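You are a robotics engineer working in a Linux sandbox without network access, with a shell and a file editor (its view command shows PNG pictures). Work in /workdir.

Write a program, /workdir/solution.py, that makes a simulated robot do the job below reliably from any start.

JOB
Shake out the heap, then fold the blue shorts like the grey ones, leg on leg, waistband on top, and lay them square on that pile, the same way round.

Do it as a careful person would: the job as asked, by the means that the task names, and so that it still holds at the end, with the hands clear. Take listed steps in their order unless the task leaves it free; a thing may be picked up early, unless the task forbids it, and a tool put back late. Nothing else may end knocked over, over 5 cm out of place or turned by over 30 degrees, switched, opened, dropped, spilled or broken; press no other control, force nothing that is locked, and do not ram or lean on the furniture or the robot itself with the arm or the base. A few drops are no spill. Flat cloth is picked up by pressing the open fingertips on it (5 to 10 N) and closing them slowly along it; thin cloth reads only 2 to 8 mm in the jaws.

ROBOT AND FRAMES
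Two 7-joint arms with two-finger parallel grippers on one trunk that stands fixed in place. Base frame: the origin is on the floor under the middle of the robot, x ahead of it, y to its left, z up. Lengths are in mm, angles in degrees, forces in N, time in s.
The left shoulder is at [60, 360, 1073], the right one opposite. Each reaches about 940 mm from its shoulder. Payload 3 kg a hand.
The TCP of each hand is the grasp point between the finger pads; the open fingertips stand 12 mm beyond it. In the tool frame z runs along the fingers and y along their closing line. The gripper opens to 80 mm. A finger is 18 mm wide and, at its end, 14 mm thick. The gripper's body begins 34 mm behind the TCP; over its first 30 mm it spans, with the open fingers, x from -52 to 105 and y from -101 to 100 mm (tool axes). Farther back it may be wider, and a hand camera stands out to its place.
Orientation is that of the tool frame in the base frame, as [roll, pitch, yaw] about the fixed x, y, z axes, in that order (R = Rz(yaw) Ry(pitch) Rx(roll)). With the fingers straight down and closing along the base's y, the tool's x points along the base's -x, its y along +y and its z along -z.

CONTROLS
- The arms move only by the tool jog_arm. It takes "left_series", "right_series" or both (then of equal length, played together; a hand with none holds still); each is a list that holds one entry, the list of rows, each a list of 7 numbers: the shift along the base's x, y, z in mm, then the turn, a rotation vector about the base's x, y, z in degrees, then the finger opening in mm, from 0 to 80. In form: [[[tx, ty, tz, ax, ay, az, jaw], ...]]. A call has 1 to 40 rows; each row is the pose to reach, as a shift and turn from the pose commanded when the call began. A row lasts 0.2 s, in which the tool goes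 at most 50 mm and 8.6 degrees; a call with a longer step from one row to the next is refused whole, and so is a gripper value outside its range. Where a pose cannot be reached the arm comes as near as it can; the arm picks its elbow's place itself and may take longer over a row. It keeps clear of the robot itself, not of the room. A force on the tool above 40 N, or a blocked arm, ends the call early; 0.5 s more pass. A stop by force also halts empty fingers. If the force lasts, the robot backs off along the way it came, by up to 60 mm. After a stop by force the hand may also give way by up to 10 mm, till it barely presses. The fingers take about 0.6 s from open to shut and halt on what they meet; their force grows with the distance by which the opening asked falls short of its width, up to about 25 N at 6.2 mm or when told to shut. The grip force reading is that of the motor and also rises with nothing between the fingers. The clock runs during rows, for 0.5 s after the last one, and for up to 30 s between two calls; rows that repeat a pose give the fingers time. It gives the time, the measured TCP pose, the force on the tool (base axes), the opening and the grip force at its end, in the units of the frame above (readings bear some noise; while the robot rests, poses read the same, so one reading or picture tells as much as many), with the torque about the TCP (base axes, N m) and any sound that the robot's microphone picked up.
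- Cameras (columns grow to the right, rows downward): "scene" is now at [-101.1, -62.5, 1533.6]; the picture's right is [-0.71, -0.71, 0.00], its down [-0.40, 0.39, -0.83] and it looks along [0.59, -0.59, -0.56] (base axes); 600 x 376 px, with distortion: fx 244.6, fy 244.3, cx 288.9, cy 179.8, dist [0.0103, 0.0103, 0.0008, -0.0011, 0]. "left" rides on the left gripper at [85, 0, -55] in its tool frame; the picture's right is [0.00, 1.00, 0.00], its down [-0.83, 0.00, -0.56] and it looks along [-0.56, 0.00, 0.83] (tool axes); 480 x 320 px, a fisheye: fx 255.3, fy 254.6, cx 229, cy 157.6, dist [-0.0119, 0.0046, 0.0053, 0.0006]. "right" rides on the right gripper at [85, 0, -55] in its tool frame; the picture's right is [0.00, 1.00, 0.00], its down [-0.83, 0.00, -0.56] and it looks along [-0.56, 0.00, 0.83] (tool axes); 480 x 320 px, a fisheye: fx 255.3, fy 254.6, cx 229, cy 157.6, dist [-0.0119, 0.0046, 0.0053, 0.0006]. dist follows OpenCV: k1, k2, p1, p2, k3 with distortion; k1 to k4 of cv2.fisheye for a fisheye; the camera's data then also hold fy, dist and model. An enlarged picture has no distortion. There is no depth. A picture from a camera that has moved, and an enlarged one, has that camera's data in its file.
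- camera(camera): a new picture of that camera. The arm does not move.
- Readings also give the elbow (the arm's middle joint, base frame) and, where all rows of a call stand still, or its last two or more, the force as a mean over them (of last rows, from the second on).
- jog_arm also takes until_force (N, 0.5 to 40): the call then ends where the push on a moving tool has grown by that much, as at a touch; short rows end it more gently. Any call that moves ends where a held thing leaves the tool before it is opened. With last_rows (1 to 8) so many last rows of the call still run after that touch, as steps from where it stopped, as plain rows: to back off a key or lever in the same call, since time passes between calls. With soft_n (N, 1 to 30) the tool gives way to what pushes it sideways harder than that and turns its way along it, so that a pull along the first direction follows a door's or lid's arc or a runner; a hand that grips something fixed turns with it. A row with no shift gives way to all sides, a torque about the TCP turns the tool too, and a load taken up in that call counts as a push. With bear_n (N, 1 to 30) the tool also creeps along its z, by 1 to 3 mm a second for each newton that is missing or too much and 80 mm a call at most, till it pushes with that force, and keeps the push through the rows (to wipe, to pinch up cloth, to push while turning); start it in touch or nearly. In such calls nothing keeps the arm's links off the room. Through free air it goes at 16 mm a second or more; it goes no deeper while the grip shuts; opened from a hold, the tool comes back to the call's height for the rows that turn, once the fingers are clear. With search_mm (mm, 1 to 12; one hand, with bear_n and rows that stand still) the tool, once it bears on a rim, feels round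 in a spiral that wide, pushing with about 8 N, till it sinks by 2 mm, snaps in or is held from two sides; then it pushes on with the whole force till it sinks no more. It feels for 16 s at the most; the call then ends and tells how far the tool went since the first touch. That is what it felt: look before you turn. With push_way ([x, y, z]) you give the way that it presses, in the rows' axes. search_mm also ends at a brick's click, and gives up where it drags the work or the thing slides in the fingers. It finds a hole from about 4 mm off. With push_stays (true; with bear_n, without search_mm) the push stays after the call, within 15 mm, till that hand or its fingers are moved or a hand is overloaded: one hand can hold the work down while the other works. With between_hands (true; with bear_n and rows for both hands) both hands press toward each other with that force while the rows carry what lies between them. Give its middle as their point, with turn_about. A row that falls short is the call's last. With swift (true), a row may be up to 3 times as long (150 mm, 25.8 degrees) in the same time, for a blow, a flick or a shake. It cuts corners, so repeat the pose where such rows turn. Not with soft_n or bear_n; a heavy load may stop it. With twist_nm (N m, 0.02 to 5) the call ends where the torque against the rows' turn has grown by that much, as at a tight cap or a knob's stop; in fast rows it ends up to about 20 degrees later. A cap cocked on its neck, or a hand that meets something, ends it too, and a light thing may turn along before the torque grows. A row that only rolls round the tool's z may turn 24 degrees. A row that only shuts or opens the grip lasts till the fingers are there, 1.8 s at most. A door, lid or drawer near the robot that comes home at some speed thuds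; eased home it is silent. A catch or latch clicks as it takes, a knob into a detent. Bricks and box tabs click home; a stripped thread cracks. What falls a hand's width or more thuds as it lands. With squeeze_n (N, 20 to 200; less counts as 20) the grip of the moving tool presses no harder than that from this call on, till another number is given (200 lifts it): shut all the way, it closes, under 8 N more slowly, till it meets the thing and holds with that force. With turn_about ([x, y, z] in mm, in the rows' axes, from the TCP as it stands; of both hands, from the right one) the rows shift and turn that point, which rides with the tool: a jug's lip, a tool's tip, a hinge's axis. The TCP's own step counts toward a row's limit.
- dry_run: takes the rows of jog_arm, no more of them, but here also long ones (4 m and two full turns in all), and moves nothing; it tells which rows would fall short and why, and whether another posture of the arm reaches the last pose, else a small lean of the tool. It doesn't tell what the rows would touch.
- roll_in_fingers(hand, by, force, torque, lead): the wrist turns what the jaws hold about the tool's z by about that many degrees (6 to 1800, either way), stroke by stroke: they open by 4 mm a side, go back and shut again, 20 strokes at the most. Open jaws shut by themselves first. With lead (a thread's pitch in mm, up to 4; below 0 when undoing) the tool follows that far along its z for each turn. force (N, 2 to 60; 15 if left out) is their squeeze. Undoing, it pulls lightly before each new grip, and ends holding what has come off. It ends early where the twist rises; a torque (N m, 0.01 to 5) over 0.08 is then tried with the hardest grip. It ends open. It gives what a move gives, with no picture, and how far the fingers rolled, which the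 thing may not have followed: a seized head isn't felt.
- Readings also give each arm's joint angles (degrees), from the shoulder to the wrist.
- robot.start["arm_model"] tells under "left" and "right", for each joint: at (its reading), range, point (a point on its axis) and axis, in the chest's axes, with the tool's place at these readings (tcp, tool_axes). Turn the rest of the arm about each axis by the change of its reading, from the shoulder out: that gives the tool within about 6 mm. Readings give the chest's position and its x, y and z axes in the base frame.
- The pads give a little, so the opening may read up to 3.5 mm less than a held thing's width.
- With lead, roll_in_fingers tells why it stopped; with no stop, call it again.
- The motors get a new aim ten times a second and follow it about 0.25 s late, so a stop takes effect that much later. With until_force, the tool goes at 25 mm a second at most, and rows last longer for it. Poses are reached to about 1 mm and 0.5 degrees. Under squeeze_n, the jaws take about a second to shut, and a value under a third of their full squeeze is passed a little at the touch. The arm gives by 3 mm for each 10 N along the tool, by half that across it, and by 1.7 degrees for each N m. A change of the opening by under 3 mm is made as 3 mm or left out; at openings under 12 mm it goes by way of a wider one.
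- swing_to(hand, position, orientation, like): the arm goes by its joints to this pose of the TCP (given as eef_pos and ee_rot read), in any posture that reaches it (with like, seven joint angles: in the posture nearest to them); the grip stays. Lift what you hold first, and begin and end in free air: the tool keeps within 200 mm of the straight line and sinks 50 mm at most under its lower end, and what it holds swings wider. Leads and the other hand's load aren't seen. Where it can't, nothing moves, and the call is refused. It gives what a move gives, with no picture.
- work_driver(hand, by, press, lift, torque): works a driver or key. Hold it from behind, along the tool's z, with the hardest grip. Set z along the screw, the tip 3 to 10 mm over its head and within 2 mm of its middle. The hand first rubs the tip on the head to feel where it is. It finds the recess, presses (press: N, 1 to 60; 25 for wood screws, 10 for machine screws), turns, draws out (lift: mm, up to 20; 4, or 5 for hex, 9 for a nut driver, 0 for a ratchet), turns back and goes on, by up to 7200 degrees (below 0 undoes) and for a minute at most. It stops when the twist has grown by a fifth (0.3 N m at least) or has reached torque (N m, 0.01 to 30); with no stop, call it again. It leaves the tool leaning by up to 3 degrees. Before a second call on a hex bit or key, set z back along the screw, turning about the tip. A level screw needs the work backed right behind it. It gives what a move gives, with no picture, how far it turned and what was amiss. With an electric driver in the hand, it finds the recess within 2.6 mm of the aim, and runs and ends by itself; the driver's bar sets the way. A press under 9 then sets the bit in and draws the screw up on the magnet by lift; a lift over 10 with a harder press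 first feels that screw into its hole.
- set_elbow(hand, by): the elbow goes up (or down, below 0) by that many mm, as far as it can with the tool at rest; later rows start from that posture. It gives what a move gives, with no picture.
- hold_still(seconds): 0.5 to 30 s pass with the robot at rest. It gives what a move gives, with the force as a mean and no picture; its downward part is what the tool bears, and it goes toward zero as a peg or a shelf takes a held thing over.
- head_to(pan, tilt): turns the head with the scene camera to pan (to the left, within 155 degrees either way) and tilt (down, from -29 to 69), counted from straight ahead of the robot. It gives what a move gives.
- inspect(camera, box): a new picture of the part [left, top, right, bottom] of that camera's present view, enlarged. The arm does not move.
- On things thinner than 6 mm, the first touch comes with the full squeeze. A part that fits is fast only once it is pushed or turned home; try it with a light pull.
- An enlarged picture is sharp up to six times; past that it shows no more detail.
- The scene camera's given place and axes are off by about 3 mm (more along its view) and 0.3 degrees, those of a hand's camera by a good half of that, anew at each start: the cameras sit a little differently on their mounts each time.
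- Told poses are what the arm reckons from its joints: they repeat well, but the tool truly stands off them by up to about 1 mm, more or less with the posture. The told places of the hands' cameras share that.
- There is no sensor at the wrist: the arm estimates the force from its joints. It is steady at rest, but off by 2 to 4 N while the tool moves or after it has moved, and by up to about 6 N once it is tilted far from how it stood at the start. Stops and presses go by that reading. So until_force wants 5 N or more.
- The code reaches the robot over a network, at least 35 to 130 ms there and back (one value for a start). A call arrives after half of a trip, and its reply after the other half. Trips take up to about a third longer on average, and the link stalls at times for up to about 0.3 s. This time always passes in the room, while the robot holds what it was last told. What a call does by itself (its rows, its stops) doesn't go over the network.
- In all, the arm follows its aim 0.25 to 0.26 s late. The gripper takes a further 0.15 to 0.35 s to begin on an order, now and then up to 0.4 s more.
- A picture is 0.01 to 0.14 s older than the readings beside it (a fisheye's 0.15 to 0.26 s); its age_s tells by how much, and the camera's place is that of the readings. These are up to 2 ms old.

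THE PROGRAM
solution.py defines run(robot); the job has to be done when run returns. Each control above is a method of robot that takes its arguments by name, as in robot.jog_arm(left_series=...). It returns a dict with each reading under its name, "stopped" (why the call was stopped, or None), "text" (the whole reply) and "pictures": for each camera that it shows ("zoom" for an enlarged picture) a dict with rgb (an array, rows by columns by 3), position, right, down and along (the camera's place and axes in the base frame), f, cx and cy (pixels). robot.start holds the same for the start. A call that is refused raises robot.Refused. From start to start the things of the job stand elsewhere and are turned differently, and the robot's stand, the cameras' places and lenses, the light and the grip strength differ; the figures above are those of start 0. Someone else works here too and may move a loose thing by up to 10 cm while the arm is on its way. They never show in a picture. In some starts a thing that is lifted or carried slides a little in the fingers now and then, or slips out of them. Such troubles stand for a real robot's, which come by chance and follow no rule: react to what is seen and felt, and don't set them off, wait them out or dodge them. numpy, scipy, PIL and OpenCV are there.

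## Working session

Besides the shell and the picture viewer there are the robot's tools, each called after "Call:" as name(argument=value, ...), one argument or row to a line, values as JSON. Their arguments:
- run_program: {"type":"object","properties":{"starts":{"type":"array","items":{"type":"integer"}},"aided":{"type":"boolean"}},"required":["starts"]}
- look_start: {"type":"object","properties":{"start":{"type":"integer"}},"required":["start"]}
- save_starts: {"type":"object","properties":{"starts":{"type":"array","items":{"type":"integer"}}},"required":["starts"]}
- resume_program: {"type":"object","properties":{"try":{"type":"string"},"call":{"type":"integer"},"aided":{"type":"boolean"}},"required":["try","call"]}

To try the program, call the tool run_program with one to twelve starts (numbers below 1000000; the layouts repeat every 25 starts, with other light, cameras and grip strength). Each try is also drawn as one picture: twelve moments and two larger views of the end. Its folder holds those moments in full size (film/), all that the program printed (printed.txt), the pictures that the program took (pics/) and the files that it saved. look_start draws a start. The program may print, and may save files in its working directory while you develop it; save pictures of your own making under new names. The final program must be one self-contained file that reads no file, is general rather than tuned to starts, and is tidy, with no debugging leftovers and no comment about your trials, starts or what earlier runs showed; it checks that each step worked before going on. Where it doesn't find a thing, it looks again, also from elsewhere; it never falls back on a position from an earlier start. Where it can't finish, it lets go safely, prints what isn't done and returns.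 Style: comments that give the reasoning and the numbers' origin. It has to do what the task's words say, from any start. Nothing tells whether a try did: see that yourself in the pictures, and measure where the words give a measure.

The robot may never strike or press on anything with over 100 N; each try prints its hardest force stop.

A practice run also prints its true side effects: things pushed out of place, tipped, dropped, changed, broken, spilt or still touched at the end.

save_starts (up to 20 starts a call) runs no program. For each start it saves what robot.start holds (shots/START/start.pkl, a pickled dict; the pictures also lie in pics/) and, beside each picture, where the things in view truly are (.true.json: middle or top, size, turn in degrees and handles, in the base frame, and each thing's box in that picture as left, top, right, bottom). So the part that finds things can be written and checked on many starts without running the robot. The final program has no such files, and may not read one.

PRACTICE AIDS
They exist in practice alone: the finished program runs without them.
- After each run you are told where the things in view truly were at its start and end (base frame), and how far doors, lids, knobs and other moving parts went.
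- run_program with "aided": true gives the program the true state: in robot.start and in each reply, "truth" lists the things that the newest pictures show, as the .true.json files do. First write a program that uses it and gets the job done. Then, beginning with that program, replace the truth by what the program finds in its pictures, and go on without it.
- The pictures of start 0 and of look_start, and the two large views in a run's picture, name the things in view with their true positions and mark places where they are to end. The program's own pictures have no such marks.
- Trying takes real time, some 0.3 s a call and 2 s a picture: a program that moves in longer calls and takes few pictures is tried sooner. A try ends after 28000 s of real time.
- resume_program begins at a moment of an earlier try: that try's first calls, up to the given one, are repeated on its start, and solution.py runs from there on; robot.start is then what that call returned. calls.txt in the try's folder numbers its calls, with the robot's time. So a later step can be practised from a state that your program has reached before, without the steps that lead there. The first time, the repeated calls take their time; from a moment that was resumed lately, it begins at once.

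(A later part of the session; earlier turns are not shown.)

```bash
cd /workdir; sed -n 760,1300p solution.py
```

```text
        """
        ways = {hand: [] for hand in HANDS}
        for ahead, height, share in points:
            cos, sin = along(9 * share)
            for hand in HANDS:
                x, y, z = ([ahead, -height * sin - 25 * share, height]
                           + OUTWARD[hand] * span / 2 * np.array([sin * cos, cos * cos, sin]))
                ways[hand].append([*(FOLD_LINE + [x, y] @ axes(heading)), TABLE + z,
                                   heading - 90 * OUTWARD[hand] - 9 * share, 0, 17])
        arms.go(ways, speed)
        arms.check_hold(HANDS)

    arms.go({h: arms.place(h) + [-30, 0, 115] for h in HANDS})
    span = np.linalg.norm((arms.place(LEFT) - arms.place(RIGHT))[:2]) - 4
    arms.go({h: [520, -110 + OUTWARD[h] * span / 2, TABLE + 525, -90 * OUTWARD[h], 0, 17] for h in HANDS})
    span = arms.tighten(40, 3) - 6
    carry([(52, 525, 1)], 45)
    arms.shake(HANDS, (*(.5 * along(FOLD_HEADING)), .85))
    # A dip of the hem on the table stops the swinging. The hands then draw back faster than they
    # sink, so that the hem is trailed flat and doesn't buckle under.
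    carry([(337, 525, 1), (337, 470, 1), (337, 520, 1)], 45)
    carry([(242, 455, 1), (2, 300, .15), (-103, 250, 0)], 30)
    # An arc about the fold line, of about half the shorts' length, leaves the lower half at rest.
    # The flared side's weight skews the upper half to the right; 6 degrees to the left square it.
    carry([(-13, 230, 0), (52, 205, 0), (137, 145, 0), (207, 70, 0), (227, 28, 0)], 25, FOLD_HEADING + 6)
    arms.release(HANDS, 50, (*(20 * along(FOLD_HEADING)), 90))
    arms.park([LEFT])


def check_fold(arms, eyes):
    """Pose and points of the folded shorts, if they have about the size and shape of the grey ones."""
    pose, points = eyes.folded(np.r_[FOLD_LINE + [127, -35] @ axes(FOLD_HEADING), FOLD_HEADING], TABLE + 10)
    excess, bare = overhang(points, pose).sum(0), bare_area(points, pose)
    print(f'folded: length {excess[0]:+.0f} mm, width {excess[1]:+.0f} mm off the grey ones, {bare} cm2 bare')
    # The task allows 25 mm. With no time to begin again, a rougher fold on the pile is better than none.
    if abs(excess).max() > (40 if arms.state['t'] > LAST_BEGINNING else 22) or bare > 6:
        raise Trouble("the folded shorts do not have the pile's size and shape")
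    return pose, points


# ---------------------------------------------------------------- onto the pile

def tow_onto_pile(arms, pose, points, pile):
    """Tow the folded shorts by the fold's right corner: lifted by one hand, they would fall open."""
    local = (points - pose[:2]) @ axes(pose[2]).T
    aside = local[local[:, 0] < local[:, 0].min() + 40, 1].min() + 32
    grip = np.array([local[abs(local[:, 1] - aside) < 8, 0].min() + 28, aside])
    # The hand moves 20 mm inwards while it closes: the upper finger then stays on its spot of
    # cloth, and the outer one, tipped down to the wood, slips under all the layers.
    slide = 20 * along(pose[2])
    spot = pose[:2] + grip @ axes(pose[2]) - slide
    if not arms.take({RIGHT: (spot, pose[2] + 90, 12, 0)}, 50, 10, TABLE + 10, slide):
        raise Trouble('the folded shorts could not be pinched')
    # They follow like a trailer. Its axle, the point that never slides sideways, lies beyond their
    # centre of weight, (-20, 5), by the squared radius of gyration, 10300 mm2, over the arm.
    arm = grip - [-20, 5]
    hitch = np.linalg.norm(arm) + 10300 / np.linalg.norm(arm)
    first, last = pose[2] + bearing(arm), pile[2] + bearing(arm) - 1
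    # The towed corner stretches and springs back, so the hand goes about 12 mm past its place.
    goal = pile[:2] + (grip + [-10, -6]) @ axes(pile[2])
    # The axle runs along a smooth curve, whose last 70 mm are straight, at the pile's heading.
    ends = [arms.place(RIGHT)[:2] - hitch * along(first), goal - (hitch + 70) * along(last)]
    length = np.linalg.norm(ends[1] - ends[0])
    curve = CubicHermiteSpline([0, 1], ends, [length * along(first), length * along(last)])
    way = []
    for t in np.linspace(0, 1, 17):
        turn = wrap(bearing(curve(t, 1)) - first)
        way.append([*(curve(t) + hitch * along(first + turn)), TABLE + 62, pose[2] + 90 + turn, 20, 0])
    arms.go({RIGHT: way + [[*goal, PILE_TOP + 28]]}, 20)
    arms.check_hold([RIGHT])
    arms.release([RIGHT], 60, (*(25 * along(last)), 110))


def pat_smooth(arms, pose, spots, ground):
    """Press with 7 N on these spots (ahead, to the left) of the folded shorts, where the cloth stands up."""
    for spot in pose[:2] + spots @ axes(pose[2]):
        lifted = [*arms.place(RIGHT)[:2], max(arms.place(RIGHT)[2], ground + 70)]
        arms.go({RIGHT: [lifted, [*spot, ground + 70, pose[2], 0, 0], [*spot, ground + 42]]}, jaw=35)
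        arms.shift({RIGHT: [[0, 0, -4 * i] for i in range(1, 8)]}, until_force=7)


def lay_on_pile(arms, eyes, pose, points):
    """Tow the shorts onto the pile, pat them smooth and measure them; the hand ends high above them."""
    # The waistband's pinched corner is patted here: on the pile it may be beyond upright reach.
    pat_smooth(arms, pose, [(110, -35)], TABLE)
    pile = eyes.pile()
    print(f'folded shorts at {pose.round(1)}, pile at {pile.round(1)}')
    tow_onto_pile(arms, pose, points, pile)
    along_folds = [(-112, -100), (-112, -5), (-112, 90), (-45, 85), (25, 85)]
    pat_smooth(arms, eyes.folded(pile, PILE_TOP + 8)[0], along_folds, PILE_TOP)
    points, stray = eyes.on_pile(pile)
    out, bare = overhang(points, pile), bare_area(points, pile)
    print(f'on the pile: edges out by {out.ravel().round()} mm (near, right, far, left), '
          f'{bare} cm2 of the pile bare, {stray:.0f} cm2 of it out of place')
    # The task's limits, 25 mm off in size or edges and 15 sticking out, less what a picture may err.
    if abs(out.sum(0)).max() > 18 or out.min() < -21 or out.max() > 13 or bare > 6 or stray > 8:
        raise Trouble('the shorts do not lie square on the pile')


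# ---------------------------------------------------------------- the job

def put_down(arms):
    """Lower whatever is held onto the middle of the work place and park both arms in a fresh posture."""
    holder = next((hand for hand in (RIGHT, LEFT) if arms.holds(hand)), None)
    for hand in sorted(HANDS, key=lambda hand: hand == holder):
        if hand != holder:
            arms.shift({hand: [[0, 0, 0]]}, [80])
        arms.reset(hand)
        if hand == holder:
            # High enough first for the whole length to clear the table's edge.
            arms.go({hand: [[560, -100, TABLE + 680, -90 * OUTWARD[hand], 0, 0],
                            [640, -140, TABLE + 500], [640, -200, TABLE + 110]]})
            arms.release([hand])
        arms.park([hand])


def run(robot):
    np.set_printoptions(suppress=True)
    arms = Arms(robot)
    eyes = Eyes(robot, arms)
    # A ValueError comes from a picture with no cloth in the strip where a step measures it.
    failures = (Trouble, robot.Refused, ValueError)
    for attempt in range(8):
        try:
            undone = 'shaken out, folded or laid on the pile'
            take_heap(arms, eyes, attempt == 0)
            shake_out(arms, eyes)
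            undone = 'folded or laid on the pile'
            corner = fold_leg_on_leg(arms, eyes)
            uncover_band(arms, eyes, corner)
            take_folded_band(arms, eyes, corner)
            fold_across(arms)
            pose, points = check_fold(arms, eyes)
            undone = 'laid square on the pile'
            lay_on_pile(arms, eyes, pose, points)
            print('done: the shorts lie folded on the pile')
            return
        except failures as trouble:
            print('trouble:', trouble)
        try:
            put_down(arms)
        except failures as trouble:
            print('trouble in putting the shorts down:', trouble)
            arms.shift({h: [[0, 0, 0]] for h in HANDS}, [80])
        if arms.state['t'] > LAST_BEGINNING:
            break
    print(f'not done: the shorts are not {undone}')
```

```bash
cd /workdir; ls runs | tail -30; for d in runs/033*; do echo "== $d"; grep -v -e '^hanging' -e '^two corners' -e '^far edge' $d/printed.txt | cut -c1-170; done
```

```text
029_start33
029_start34
029_start35
029_start36
030_start29
031_start29
032_start37
032_start38
032_start39
032_start40
032_start41
032_start42
032_start43
032_start44
032_start45
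032_start46
032_start47
032_start48
033_start49
033_start50
033_start51
033_start52
033_start53
033_start54
033_start55
033_start56
033_start57
033_start58
033_start59
033_start60
== runs/033_start49
waistband held: 332 mm between the hands
laid out: the waistband is 366 mm wide
the upper leg ends 63 mm short of the waistband: drawing it back
folded waistband: 166 mm wide
folded: length +2 mm, width -6 mm off the grey ones, 0 cm2 bare
folded shorts at [ 622.8 -119.4   31.5], pile at [ 635.7 -772.4   -5. ]
on the pile: edges out by [  1.  12.  10. -12.] mm (near, right, far, left), 0 cm2 of the pile bare, 0 cm2 of it out of place
done: the shorts lie folded on the pile
== runs/033_start50
waistband held: 332 mm between the hands
laid out: the waistband is 360 mm wide
the upper leg ends 63 mm short of the waistband: drawing it back
the upper leg ends 79 mm short of the waistband: drawing it back
folded waistband: 152 mm wide
folded: length -4 mm, width +0 mm off the grey ones, 0 cm2 bare
folded shorts at [ 617.6 -110.8   29.5], pile at [ 622.4 -707.7    5.8]
on the pile: edges out by [-6.  1.  1. -4.] mm (near, right, far, left), 0 cm2 of the pile bare, 0 cm2 of it out of place
done: the shorts lie folded on the pile
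== runs/033_start51
waistband held: 329 mm between the hands
laid out: the waistband is 364 mm wide
the upper leg ends 78 mm short of the waistband: drawing it back
folded waistband: 166 mm wide
trouble: the left arm fell short of [ 649. -140.  781.  -90.    4.   17.]
trouble: the right hand has lost the cloth
waistband held: 337 mm between the hands
trouble: the far edge is only 371 mm wide
waistband held: 345 mm between the hands
laid out: the waistband is 370 mm wide
the upper leg ends 69 mm short of the waistband: drawing it back
the upper leg ends 65 mm short of the waistband: drawing it back
folded waistband: 156 mm wide
folded: length -9 mm, width -0 mm off the grey ones, 0 cm2 bare
folded shorts at [ 607.4 -108.2   26.9], pile at [ 624.  -713.4   -7.6]
on the pile: edges out by [ 0.  6.  3. 13.] mm (near, right, far, left), 0 cm2 of the pile bare, 0 cm2 of it out of place
trouble: the shorts do not lie square on the pile
waistband held: 351 mm between the hands
laid out: the waistband is 372 mm wide
the upper leg ends 56 mm short of the waistband: drawing it back
the upper leg ends 66 mm short of the waistband: drawing it back
folded waistband: 158 mm wide
folded: length -7 mm, width +2 mm off the grey ones, 0 cm2 bare
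folded shorts at [ 612.8 -111.    26.7], pile at [ 624.3 -713.1   -7.4]
on the pile: edges out by [4. 9. 1. 0.] mm (near, right, far, left), 0 cm2 of the pile bare, 0 cm2 of it out of place
done: the shorts lie folded on the pile
== runs/033_start52
trouble: stopped in row 19 (right hand): the held thing left the tool; the commanded pose is now the measured one
waistband held: 330 mm between the hands
laid out: the waistband is 353 mm wide
the upper leg ends 56 mm short of the waistband: drawing it back
folded waistband: 146 mm wide
folded: length -7 mm, width -36 mm off the grey ones, 0 cm2 bare
trouble: the folded shorts do not have the pile's size and shape
trouble: the right hand has lost the cloth
waistband held: 341 mm between the hands
laid out: the waistband is 366 mm wide
folded waistband: 142 mm wide
folded: length -10 mm, width -30 mm off the grey ones, 0 cm2 bare
trouble: the folded shorts do not have the pile's size and shape
waistband held: 346 mm between the hands
laid out: the waistband is 370 mm wide
the upper leg ends 74 mm short of the waistband: drawing it back
folded waistband: 156 mm wide
folded: length -11 mm, width -10 mm off the grey ones, 0 cm2 bare
folded shorts at [ 611.2 -114.6   28.6], pile at [ 622.7 -788.2    7.9]
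on the pile: edges out by [ -9. -12.  -4.  -3.] mm (near, right, far, left), 0 cm2 of the pile bare, 0 cm2 of it out of place
done: the shorts lie folded on the pile
== runs/033_start53
waistband held: 335 mm between the hands
laid out: the waistband is 366 mm wide
the upper leg ends 54 mm short of the waistband: drawing it back
the upper leg ends 60 mm short of the waistband: drawing it back
folded waistband: 170 mm wide
folded: length -11 mm, width -10 mm off the grey ones, 0 cm2 bare
folded shorts at [ 609.4 -102.1   32.1], pile at [ 631.2 -701.4   -2.2]
on the pile: edges out by [ -7.   2.  -7. -14.] mm (near, right, far, left), 0 cm2 of the pile bare, 0 cm2 of it out of place
done: the shorts lie folded on the pile
== runs/033_start54
trouble: the cloth at [759. -58.] is out of the left hand's reach
waistband held: 391 mm between the hands
trouble: the waistband does not come out straight
trouble: stopped in row 18 (right hand): the held thing left the tool; the commanded pose is now the measured one
waistband held: 341 mm between the hands
laid out: the waistband is 362 mm wide
folded waistband: 160 mm wide
folded: length -17 mm, width -23 mm off the grey ones, 0 cm2 bare
trouble: the folded shorts do not have the pile's size and shape
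trouble: the right hand has lost the cloth
waistband held: 344 mm between the hands
laid out: the waistband is 364 mm wide
the upper leg ends 62 mm short of the waistband: drawing it back
folded waistband: 156 mm wide
folded: length -21 mm, width +4 mm off the grey ones, 0 cm2 bare
folded shorts at [ 613.9 -113.8   30.8], pile at [ 654.4 -682.9   -1.5]
on the pile: edges out by [-12.  -9.  -4.  -3.] mm (near, right, far, left), 0 cm2 of the pile bare, 0 cm2 of it out of place
done: the shorts lie folded on the pile
== runs/033_start55
waistband held: 350 mm between the hands
laid out: the waistband is 376 mm wide
the upper leg ends 38 mm short of the waistband: drawing it back
folded waistband: 152 mm wide
folded: length -1 mm, width -27 mm off the grey ones, 0 cm2 bare
trouble: the folded shorts do not have the pile's size and shape
waistband held: 343 mm between the hands
laid out: the waistband is 370 mm wide
the upper leg ends 63 mm short of the waistband: drawing it back
folded waistband: 152 mm wide
folded: length -4 mm, width -28 mm off the grey ones, 0 cm2 bare
trouble: the folded shorts do not have the pile's size and shape
waistband held: 355 mm between the hands
laid out: the waistband is 380 mm wide
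the upper leg ends 65 mm short of the waistband: drawing it back
folded waistband: 158 mm wide
folded: length -3 mm, width -17 mm off the grey ones, 0 cm2 bare
folded shorts at [605.8 -99.1  29.2], pile at [ 629.3 -784.8  -11.3]
on the pile: edges out by [-11.   2.  15. -12.] mm (near, right, far, left), 0 cm2 of the pile bare, 0 cm2 of it out of place
trouble: the shorts do not lie square on the pile
trouble: the right hand has lost the cloth
waistband held: 345 mm between the hands
laid out: the waistband is 374 mm wide
the upper leg ends 74 mm short of the waistband: drawing it back
the upper leg ends 70 mm short of the waistband: drawing it back
folded waistband: 156 mm wide
folded: length -0 mm, width +12 mm off the grey ones, 0 cm2 bare
folded shorts at [605.3 -97.6  31.5], pile at [ 629.5 -784.7  -10.9]
on the pile: edges out by [-4. -4. -2. 22.] mm (near, right, far, left), 0 cm2 of the pile bare, 0 cm2 of it out of place
trouble: the shorts do not lie square on the pile
not done: the shorts are not laid square on the pile
== runs/033_start56
trouble: the right hand has lost the cloth
waistband held: 347 mm between the hands
laid out: the waistband is 370 mm wide
folded waistband: 162 mm wide
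folded: length +5 mm, width -14 mm off the grey ones, 0 cm2 bare
folded shorts at [622.4 -90.3  33.1], pile at [ 604.8 -780.4   14.1]
on the pile: edges out by [  9.  -7.  -1. -11.] mm (near, right, far, left), 0 cm2 of the pile bare, 0 cm2 of it out of place
done: the shorts lie folded on the pile
== runs/033_start57
waistband held: 335 mm between the hands
laid out: the waistband is 364 mm wide
the upper leg ends 68 mm short of the waistband: drawing it back
the upper leg ends 74 mm short of the waistband: drawing it back
folded waistband: 152 mm wide
folded: length +9 mm, width -16 mm off the grey ones, 0 cm2 bare
folded shorts at [ 609.6 -104.6   30.6], pile at [ 683.9 -696.3   12.3]
on the pile: edges out by [  2.  -4.  -1. -14.] mm (near, right, far, left), 0 cm2 of the pile bare, 0 cm2 of it out of place
done: the shorts lie folded on the pile
== runs/033_start58
waistband held: 340 mm between the hands
laid out: the waistband is 372 mm wide
folded waistband: 150 mm wide
folded: length -1 mm, width -8 mm off the grey ones, 0 cm2 bare
folded shorts at [ 617.2 -108.5   30.1], pile at [ 611.4 -706.7   12. ]
on the pile: edges out by [-6. -6.  2. -8.] mm (near, right, far, left), 0 cm2 of the pile bare, 0 cm2 of it out of place
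done: the shorts lie folded on the pile
== runs/033_start59
waistband held: 328 mm between the hands
laid out: the waistband is 360 mm wide
the upper leg ends 66 mm short of the waistband: drawing it back
folded waistband: 158 mm wide
folded: length -6 mm, width +5 mm off the grey ones, 0 cm2 bare
folded shorts at [ 620.6 -117.5   28.5], pile at [ 604.3 -801.6   12.6]
on the pile: edges out by [-2. -5. -2.  9.] mm (near, right, far, left), 0 cm2 of the pile bare, 0 cm2 of it out of place
done: the shorts lie folded on the pile
== runs/033_start60
waistband held: 335 mm between the hands
laid out: the waistband is 364 mm wide
the upper leg ends 74 mm short of the waistband: drawing it back
the upper leg ends 66 mm short of the waistband: drawing it back
folded waistband: 150 mm wide
folded: length -5 mm, width -14 mm off the grey ones, 0 cm2 bare
folded shorts at [ 614.3 -106.    28.2], pile at [ 636.8 -814.1   -1.5]
on the pile: edges out by [-11.  -3.  12.  -3.] mm (near, right, far, left), 0 cm2 of the pile bare, 1 cm2 of it out of place
done: the shorts lie folded on the pile
```

```bash
cd /workdir; cat dev/ends.py; echo -----; cat dev/tops.py; echo -----; cat dev/pre.py; echo ----; cat dev/pre2.py; ls runs/033* | head -30; nproc; uptime
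```

```text
"""ends.py out glob cols W: last hand-camera picture of each try, in the pile's frame, with the pile's edges"""
import sys,re; sys.path.insert(0,'/workdir/dev')
from viz import *
import main
ds=[]
for g in sys.argv[2].split(','): ds+=sorted(glob.glob('/workdir/runs/'+g),key=lambda d:[int(x) for x in re.findall(r'\d+',d)])
W=int(sys.argv[4]); H=220; ims=[]
num=lambda s:np.array([float(x) for x in s[s.rindex('[')+1:s.rindex(']')].split()])
for d in ds:
    L=open(d+'/printed.txt').read().splitlines(); P=[l for l in L if 'pile at' in l]
    if not P: continue
    pile=num(P[-1]); R=[load(f) for f in sorted(glob.glob(d+'/pics/*_right.png'))[1:]]
    p=[p for p in R if np.linalg.norm(np.array(p['position'][:2])-pile[:2])<4][-1]
    U,V=np.meshgrid(np.linspace(H,-H,W),np.linspace(H,-H,W)-12,indexing='ij')
    xy=np.stack([U,V],-1)@main.axes(pile[2])+pile[:2]
    uv=project(p,np.dstack([xy,np.full_like(U,785)])).astype(np.float32); o=cv2.remap(p['rgb'],uv[...,0],uv[...,1],cv2.INTER_CUBIC)
    px=lambda u,v:(int((H-12-v)*W/2/H),int((H-u)*W/2/H))
    cv2.rectangle(o,px(137,144),px(-137,-168),(255,0,0),1)
    S=[l for l in L if l.startswith('on the pile')]
    cv2.putText(o,d.split('start')[-1]+' '+(S[-1][S[-1].index('['):S[-1].index(']')+1] if S else '')+' '+L[-1][:8],(2,W-6),0,.5,(255,255,255),1,cv2.LINE_AA); ims.append(o)
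save(sys.argv[1],mont(ims,int(sys.argv[3])))
-----
"""tops.py out glob kind cols W: top views from clean runs. kind: pile|table|last"""
import sys,re; sys.path.insert(0,'/workdir/dev')
from viz import *
import main
ds=[]
for g in sys.argv[2].split(','): ds+=sorted(glob.glob('/workdir/runs/'+g),key=lambda d:[int(x) for x in re.findall(r'\d+',d)])
kind=sys.argv[3]; W=int(sys.argv[5]) if len(sys.argv)>5 else 320; ims=[]
def view(p,pose,z,label,H=220):
    U,V=np.meshgrid(np.linspace(H,-H,W),np.linspace(H,-H,W),indexing='ij')
    xy=np.stack([U,V],-1)@main.axes(pose[2])+pose[:2]
    uv=project(p,np.dstack([xy,np.full_like(U,z)])).astype(np.float32); o=cv2.remap(p['rgb'],uv[...,0],uv[...,1],cv2.INTER_CUBIC)
    cv2.polylines(o,[((H-main.OUTLINE[:,::-1])*W/2/H).astype(np.int32)],True,(255,0,0),1)
    cv2.putText(o,label,(2,W-6),0,.42,(255,255,255),1,cv2.LINE_AA); return o
num=lambda s:np.array([float(x) for x in s[s.rindex('[')+1:s.rindex(']')].split()])
exp=np.r_[main.FOLD_LINE+[127,-35]@main.axes(30),30]
for d in ds:
    L=open(d+'/printed.txt').read().splitlines(); name=d.split('start')[-1]
    R=[(f,load(f)) for f in sorted(glob.glob(d+'/pics/*_right.png'))[1:]]
    if kind=='table':
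        T=[(f,p) for f,p in R if np.linalg.norm(np.array(p['position'][:2])-exp[:2])<4]
        S=[l for l in L if l.startswith('folded: ')]
        for (f,p),l in zip(T,S): ims.append(view(p,exp,755,f"{name} #{f.split('/')[-1][:3]} "+'x'.join(re.findall(r'\d+',l)[:3]),240))
    else:
        piles=[num(l) for l in L if 'pile at' in l]; S=[l for l in L if l.startswith('on the pile')]
        seen=[]
        for pile in piles:
            T=[(f,p) for f,p in R if np.linalg.norm(np.array(p['position'][:2])-pile[:2])<4 and f not in seen][:2]
            seen+=[f for f,p in T]
            for f,p in (T if kind=='pile' else T[-1:]): ims.append(view(p,pile,785,f"{name} #{f.split('/')[-1][:3]}"))
save(sys.argv[1],mont(ims,int(sys.argv[4])))
-----
"""pre.py out glob idxs cols: the head's views before each first cross fold (idx -1 = last before the lift)"""
import sys,re; sys.path.insert(0,'/workdir/dev')
from viz import *
import main
ds=[]
for g in sys.argv[2].split(','): ds+=sorted(glob.glob('/workdir/runs/'+g),key=lambda d:[int(x) for x in re.findall(r'\d+',d)])
exp=np.r_[main.FOLD_LINE+[127,-35]@main.axes(30),30]; ims=[]
for d in ds:
    L=open(d+'/printed.txt').read().splitlines(); name=d.split('start')[-1]
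    P=[(f,load(f)) for f in sorted(glob.glob(d+'/pics/*.png'))]
    T=[i for i,(f,p) in enumerate(P) if 'right' in f and np.linalg.norm(np.array(p['position'][:2])-exp[:2])<4]
    S=[k for k,l in enumerate(L) if l.startswith('folded: ')]
    for i,k in zip(T,S):
        j=k-1
        while L[j].startswith(('folded waist','the upper')): j-=1
        if not L[j].startswith('laid out'): continue
        nb=sum(l.startswith('folded waist') for l in L[j:k]); nu=sum(l.startswith('the upper') for l in L[j:k]); nu=min(nu+1,2)
        pick={'laid':i-nb-nu-1,'fold':i-nb-nu,'band':i-1}
        for w in sys.argv[3].split(','):
            f,p=P[pick[w]]; o=ortho(p,750,(340,760),(-420,200),1.5,False)
            cv2.putText(o,f"{name} #{f.split('/')[-1][:3]} "+'x'.join(re.findall(r'\d+',L[k])[:2]),(2,14),0,.5,(255,255,255),1,cv2.LINE_AA); ims.append(o)
save(sys.argv[1],mont(ims,int(sys.argv[4])))
----
import sys,re; sys.path.insert(0,'/workdir/dev')
from viz import *
import main
ds=[]
for g in sys.argv[2].split(','): ds+=sorted(glob.glob('/workdir/runs/'+g),key=lambda d:[int(x) for x in re.findall(r'\d+',d)])
exp=np.r_[main.FOLD_LINE+[127,-35]@main.axes(30),30]; ims=[]
for d in ds:
    L=open(d+'/printed.txt').read().splitlines(); name=d.split('start')[-1]
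    P=[(f,load(f)) for f in sorted(glob.glob(d+'/pics/*.png'))]
    sc=[p for f,p in P if '002_scene' in f][0]; c=main.blueness(sc,main.plane(main.TABLE_X,main.TABLE_Y,745,4)); w=np.nanpercentile(c,30); grey=np.median(c[(c>w+.45)&(c<w+.9)])
    T=[i for i,(f,p) in enumerate(P) if 'right' in f and np.linalg.norm(np.array(p['position'][:2])-exp[:2])<4]
    S=[k for k,l in enumerate(L) if l.startswith('folded: ')]
    for i,k in zip(T,S):
        j=k-1
        while L[j].startswith(('folded waist','the upper')): j-=1
        if not L[j].startswith('laid out'): continue
        nb=sum(l.startswith('folded waist') for l in L[j:k]); nu=sum(l.startswith('the upper') for l in L[j:k]); nu=min(nu+1,2)
        pick={'laid':i-nb-nu-1,'fold':i-nb-nu,'band':i-1}
        g=main.plane((407,1000),(-650,160),750); pts=g[main.blue_patch(main.blueness(P[pick['laid']][1],g),grey)][:,:2]
        l,r=main.far_corners(pts[pts[:,0]>pts[:,0].max()-45]); h=main.wrap(main.bearing(l-r)-90); wd=np.linalg.norm(l-r)
        ah,asd=main.axes(h)@(pts-(l+r)/2).T; seam=asd[abs(ah+78)<6].max()
        for w in sys.argv[3].split(','):
            f,p=P[pick[w]]; s=1.4
            U,V=np.meshgrid(np.arange(30,-150,-1/s),np.arange(230,-60,-1/s),indexing='ij'); xy=np.stack([U,V],-1)@main.axes(h)+r
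            uv=project(p,np.dstack([xy,np.full_like(U,752)])).astype(np.float32); o=cv2.remap(p['rgb'],uv[...,0],uv[...,1],cv2.INTER_CUBIC)
            o=np.clip((o-o.mean())*1.5+130,0,255).astype(np.uint8)
            for v in (0,wd/2): cv2.drawMarker(o,(int((230-v)*s),int(30*s)),(255,0,0),0,12)
            cv2.putText(o,f"{name} #{f.split('/')[-1][:3]} "+'x'.join(re.findall(r'\d+',L[k])[:2])+f' w{wd:.0f} seam+{seam-wd/2:.0f} h{h:.0f}',(2,14),0,.5,(255,255,255),1,cv2.LINE_AA); ims.append(o)
save(sys.argv[1],mont(ims,int(sys.argv[4])))
runs/033_start49:
calls.txt
film
film.png
pics
printed.txt
solution.py

runs/033_start50:
calls.txt
film
film.png
pics
printed.txt
solution.py

runs/033_start51:
calls.txt
film
film.png
pics
printed.txt
solution.py

runs/033_start52:
calls.txt
film
film.png
pics
printed.txt
2
 22:02:58 up 16:56,  0 users,  load average: 0.22, 0.06, 0.02
```

```bash
cd /workdir; ls runs/033_start52/film; tail -25 runs/033_start52/calls.txt | cut -c1-200; python3 dev/ends.py v1.png '033_start52,033_start51,033_start54,033_start50' 2 640
```

```text
00_0s.png
01_41s.png
02_97s.png
03_149s.png
04_214s.png
05_306s.png
06_486s.png
07_675s.png
08_834s.png
09_977s.png
10_1209s.png
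11_1347s.png
511 1287.3 s jog_arm
512 1289.7 s jog_arm
513 1294.3 s jog_arm
514 1294.4 s camera
515 1298.3 s jog_arm
516 1300.6 s jog_arm
517 1302.8 s jog_arm
518 1311.3 s jog_arm
519 1312.9 s jog_arm
520 1314.5 s jog_arm
521 1316.2 s jog_arm
522 1318.7 s jog_arm
523 1318.9 s camera
524 1323.8 s jog_arm
525 1325.9 s jog_arm
526 1327.8 s jog_arm
527 1329.7 s jog_arm
528 1331.7 s jog_arm
529 1333.7 s jog_arm
530 1335.7 s jog_arm
531 1337.7 s jog_arm
532 1339.6 s jog_arm
533 1341.7 s jog_arm
534 1346.5 s jog_arm
535 1346.7 s camera
```

View /workdir/runs/033_start52/film.png

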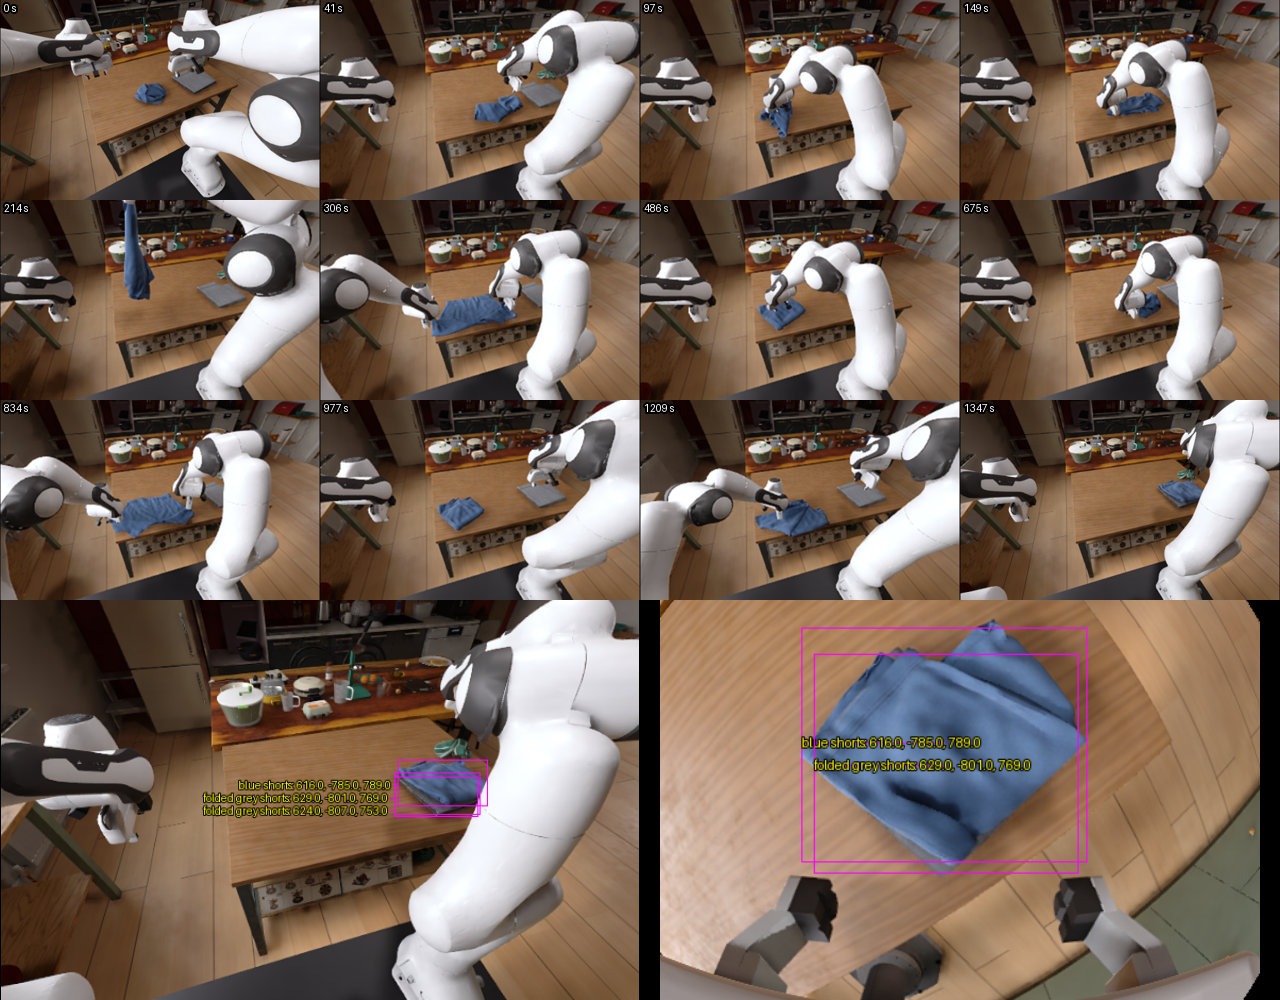

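View /workdir/v1.png

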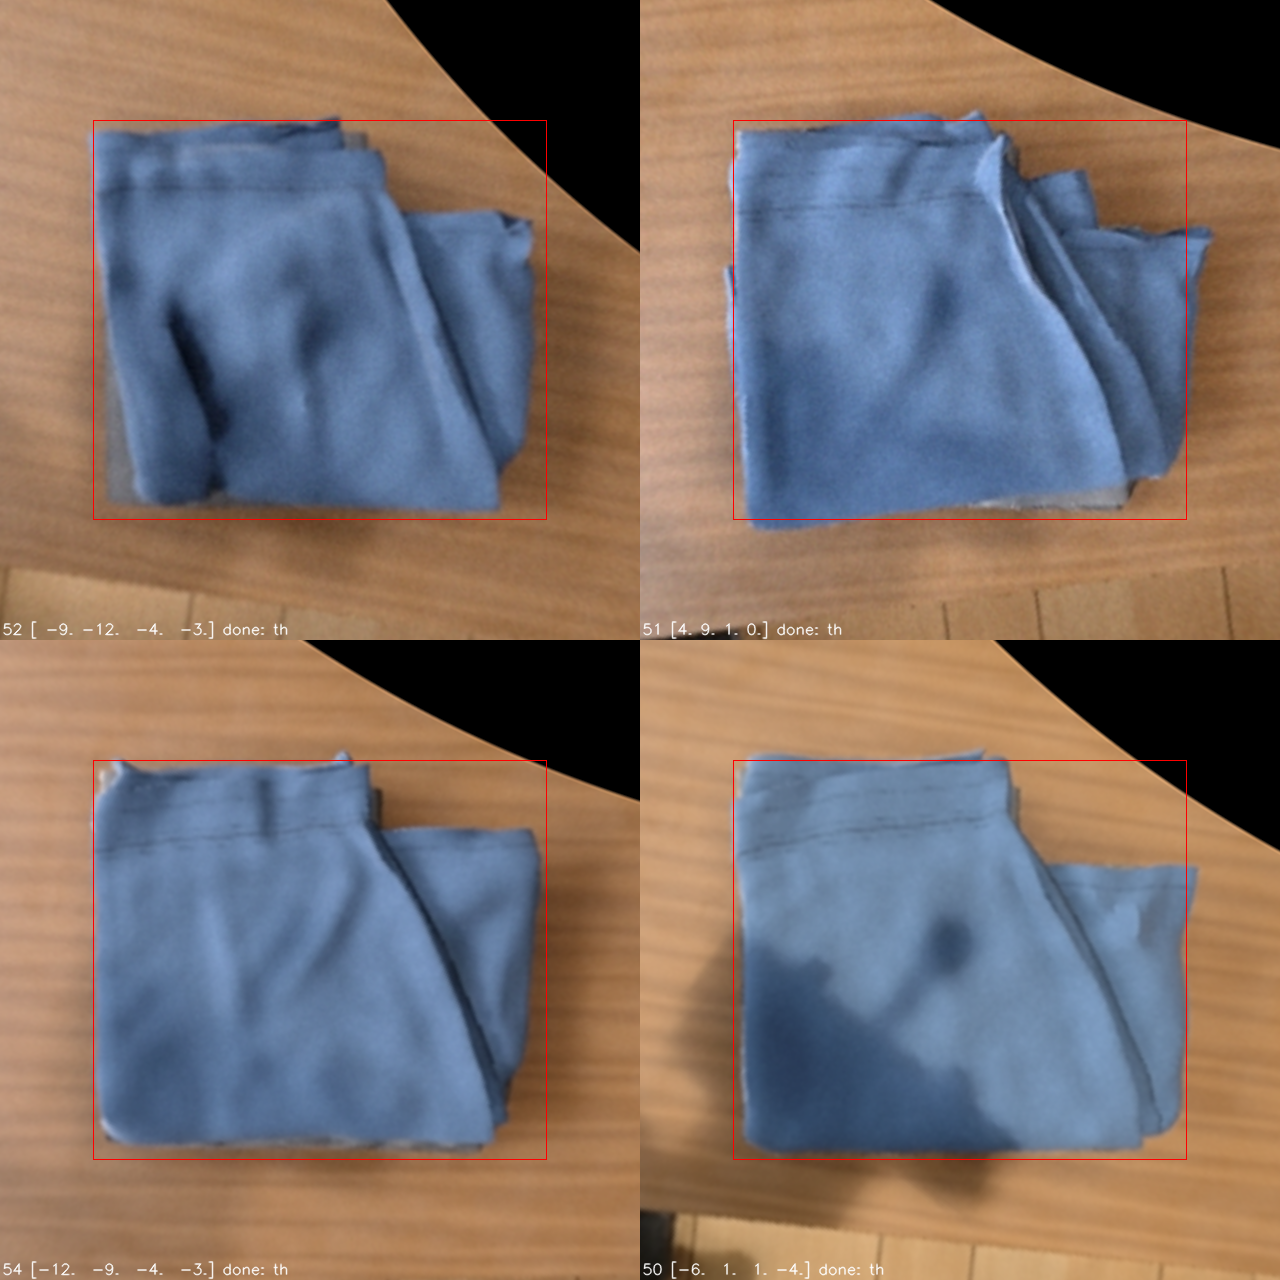

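```bash
cd /workdir; for d in runs/032* runs/033* runs/029* runs/030* runs/031*; do echo "$d sol $(date -r $d/solution.py +%T) first $(date -r $(ls $d/pics/*.png | head -1) +%T) last $(date -r $(ls $d/pics/*.png | tail -1) +%T) printed $(date -r $d/printed.txt +%T) $(tail -1 $d/calls.txt)"; done; python3 dev/tops.py v2.png '033*' table 5 300
```

```text
runs/032_start37 sol 16:40:17 first 00:00:00 last 00:00:00 printed 17:26:02 127 306.1 s camera
runs/032_start38 sol 16:40:15 first 00:00:00 last 00:00:00 printed 17:49:49 185 492.8 s camera
runs/032_start39 sol 16:40:17 first 00:00:00 last 00:00:00 printed 17:35:11 156 370.6 s camera
runs/032_start40 sol 16:40:15 first 00:00:00 last 00:00:00 printed 18:35:33 373 943.0 s jog_arm
runs/032_start41 sol 16:40:16 first 00:00:00 last 00:00:00 printed 17:27:31 131 330.1 s camera
runs/032_start42 sol 16:39:24 first 00:00:00 last 00:00:00 printed 17:44:39 193 430.8 s camera
runs/032_start43 sol 16:39:24 first 00:00:00 last 00:00:00 printed 18:25:43 347 822.2 s jog_arm
runs/032_start44 sol 16:39:24 first 00:00:00 last 00:00:00 printed 17:27:59 136 330.9 s camera
runs/032_start45 sol 16:39:24 first 00:00:00 last 00:00:00 printed 18:38:29 354 905.6 s jog_arm
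runs/032_start46 sol 16:39:24 first 00:00:00 last 00:00:00 printed 17:25:13 127 301.0 s camera
runs/032_start47 sol 16:40:17 first 00:00:00 last 00:00:00 printed 17:27:20 126 308.6 s camera
runs/032_start48 sol 16:39:24 first 00:00:00 last 00:00:00 printed 18:28:59 357 890.0 s camera
runs/033_start49 sol 18:51:35 first 00:00:00 last 00:00:00 printed 19:40:17 127 304.6 s camera
runs/033_start50 sol 18:50:41 first 00:00:00 last 00:00:00 printed 19:45:13 138 347.1 s camera
runs/033_start51 sol 18:51:36 first 00:00:00 last 00:00:00 printed 21:46:17 663 1642.0 s camera
runs/033_start52 sol 18:51:36 first 00:00:00 last 00:00:00 printed 21:20:25 535 1346.7 s camera
runs/033_start53 sol 18:50:41 first 00:00:00 last 00:00:00 printed 19:41:23 131 327.6 s camera
runs/033_start54 sol 18:50:42 first 00:00:00 last 00:00:00 printed 21:33:47 557 1433.9 s camera
runs/033_start55 sol 18:51:36 first 00:00:00 last 00:00:00 printed 21:35:55 623 1551.0 s jog_arm
runs/033_start56 sol 18:50:42 first 00:00:00 last 00:00:00 printed 20:01:35 192 462.8 s camera
runs/033_start57 sol 18:50:42 first 00:00:00 last 00:00:00 printed 19:40:59 136 315.9 s camera
runs/033_start58 sol 18:50:42 first 00:00:00 last 00:00:00 printed 19:36:55 115 284.0 s camera
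runs/033_start59 sol 18:51:35 first 00:00:00 last 00:00:00 printed 19:39:09 130 310.9 s camera
runs/033_start60 sol 18:51:29 first 00:00:00 last 00:00:00 printed 20:09:43 220 548.0 s camera
runs/029_start25 sol 15:11:06 first 00:00:00 last 00:00:00 printed 15:29:26 44 115.8 s jog_arm
runs/029_start26 sol 15:12:01 first 00:00:00 last 00:00:00 printed 16:08:24 164 396.0 s inspect
runs/029_start27 sol 15:12:01 first 00:00:00 last 00:00:00 printed 16:08:12 178 402.2 s inspect
runs/029_start28 sol 15:11:06 first 00:00:00 last 00:00:00 printed 16:09:13 170 399.5 s inspect
runs/029_start29 sol 15:11:59 first 00:00:00 last 00:00:00 printed 15:28:07 44 109.8 s jog_arm
runs/029_start30 sol 15:11:06 first 00:00:00 last 00:00:00 printed 16:08:37 164 383.5 s inspect
runs/029_start31 sol 15:12:00 first 00:00:00 last 00:00:00 printed 15:40:20 84 187.6 s jog_arm
runs/029_start32 sol 15:11:06 first 00:00:00 last 00:00:00 printed 16:07:17 158 379.7 s jog_arm
runs/029_start33 sol 15:12:02 first 00:00:00 last 00:00:00 printed 16:06:24 159 383.4 s inspect
runs/029_start34 sol 15:11:02 first 00:00:00 last 00:00:00 printed 15:27:28 44 109.3 s jog_arm
runs/029_start35 sol 15:11:51 first 00:00:00 last 00:00:00 printed 16:07:24 164 401.3 s inspect
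runs/029_start36 sol 15:11:06 first 00:00:00 last 00:00:00 printed 16:09:52 164 387.2 s inspect
runs/030_start29 sol 16:18:32 first  last  printed 16:23:33 28 55.8 s jog_arm
runs/031_start29 sol 16:25:09 first  last  printed 16:28:25 29 68.8 s jog_armls: cannot access 'runs/030_start29/pics/*.png': No such file or directory
date: +%T: No such file or directory
ls: cannot access 'runs/030_start29/pics/*.png': No such file or directory
date: +%T: No such file or directory
ls: cannot access 'runs/031_start29/pics/*.png': No such file or directory
date: +%T: No such file or directory
ls: cannot access 'runs/031_start29/pics/*.png': No such file or directory
date: +%T: No such file or directory
```

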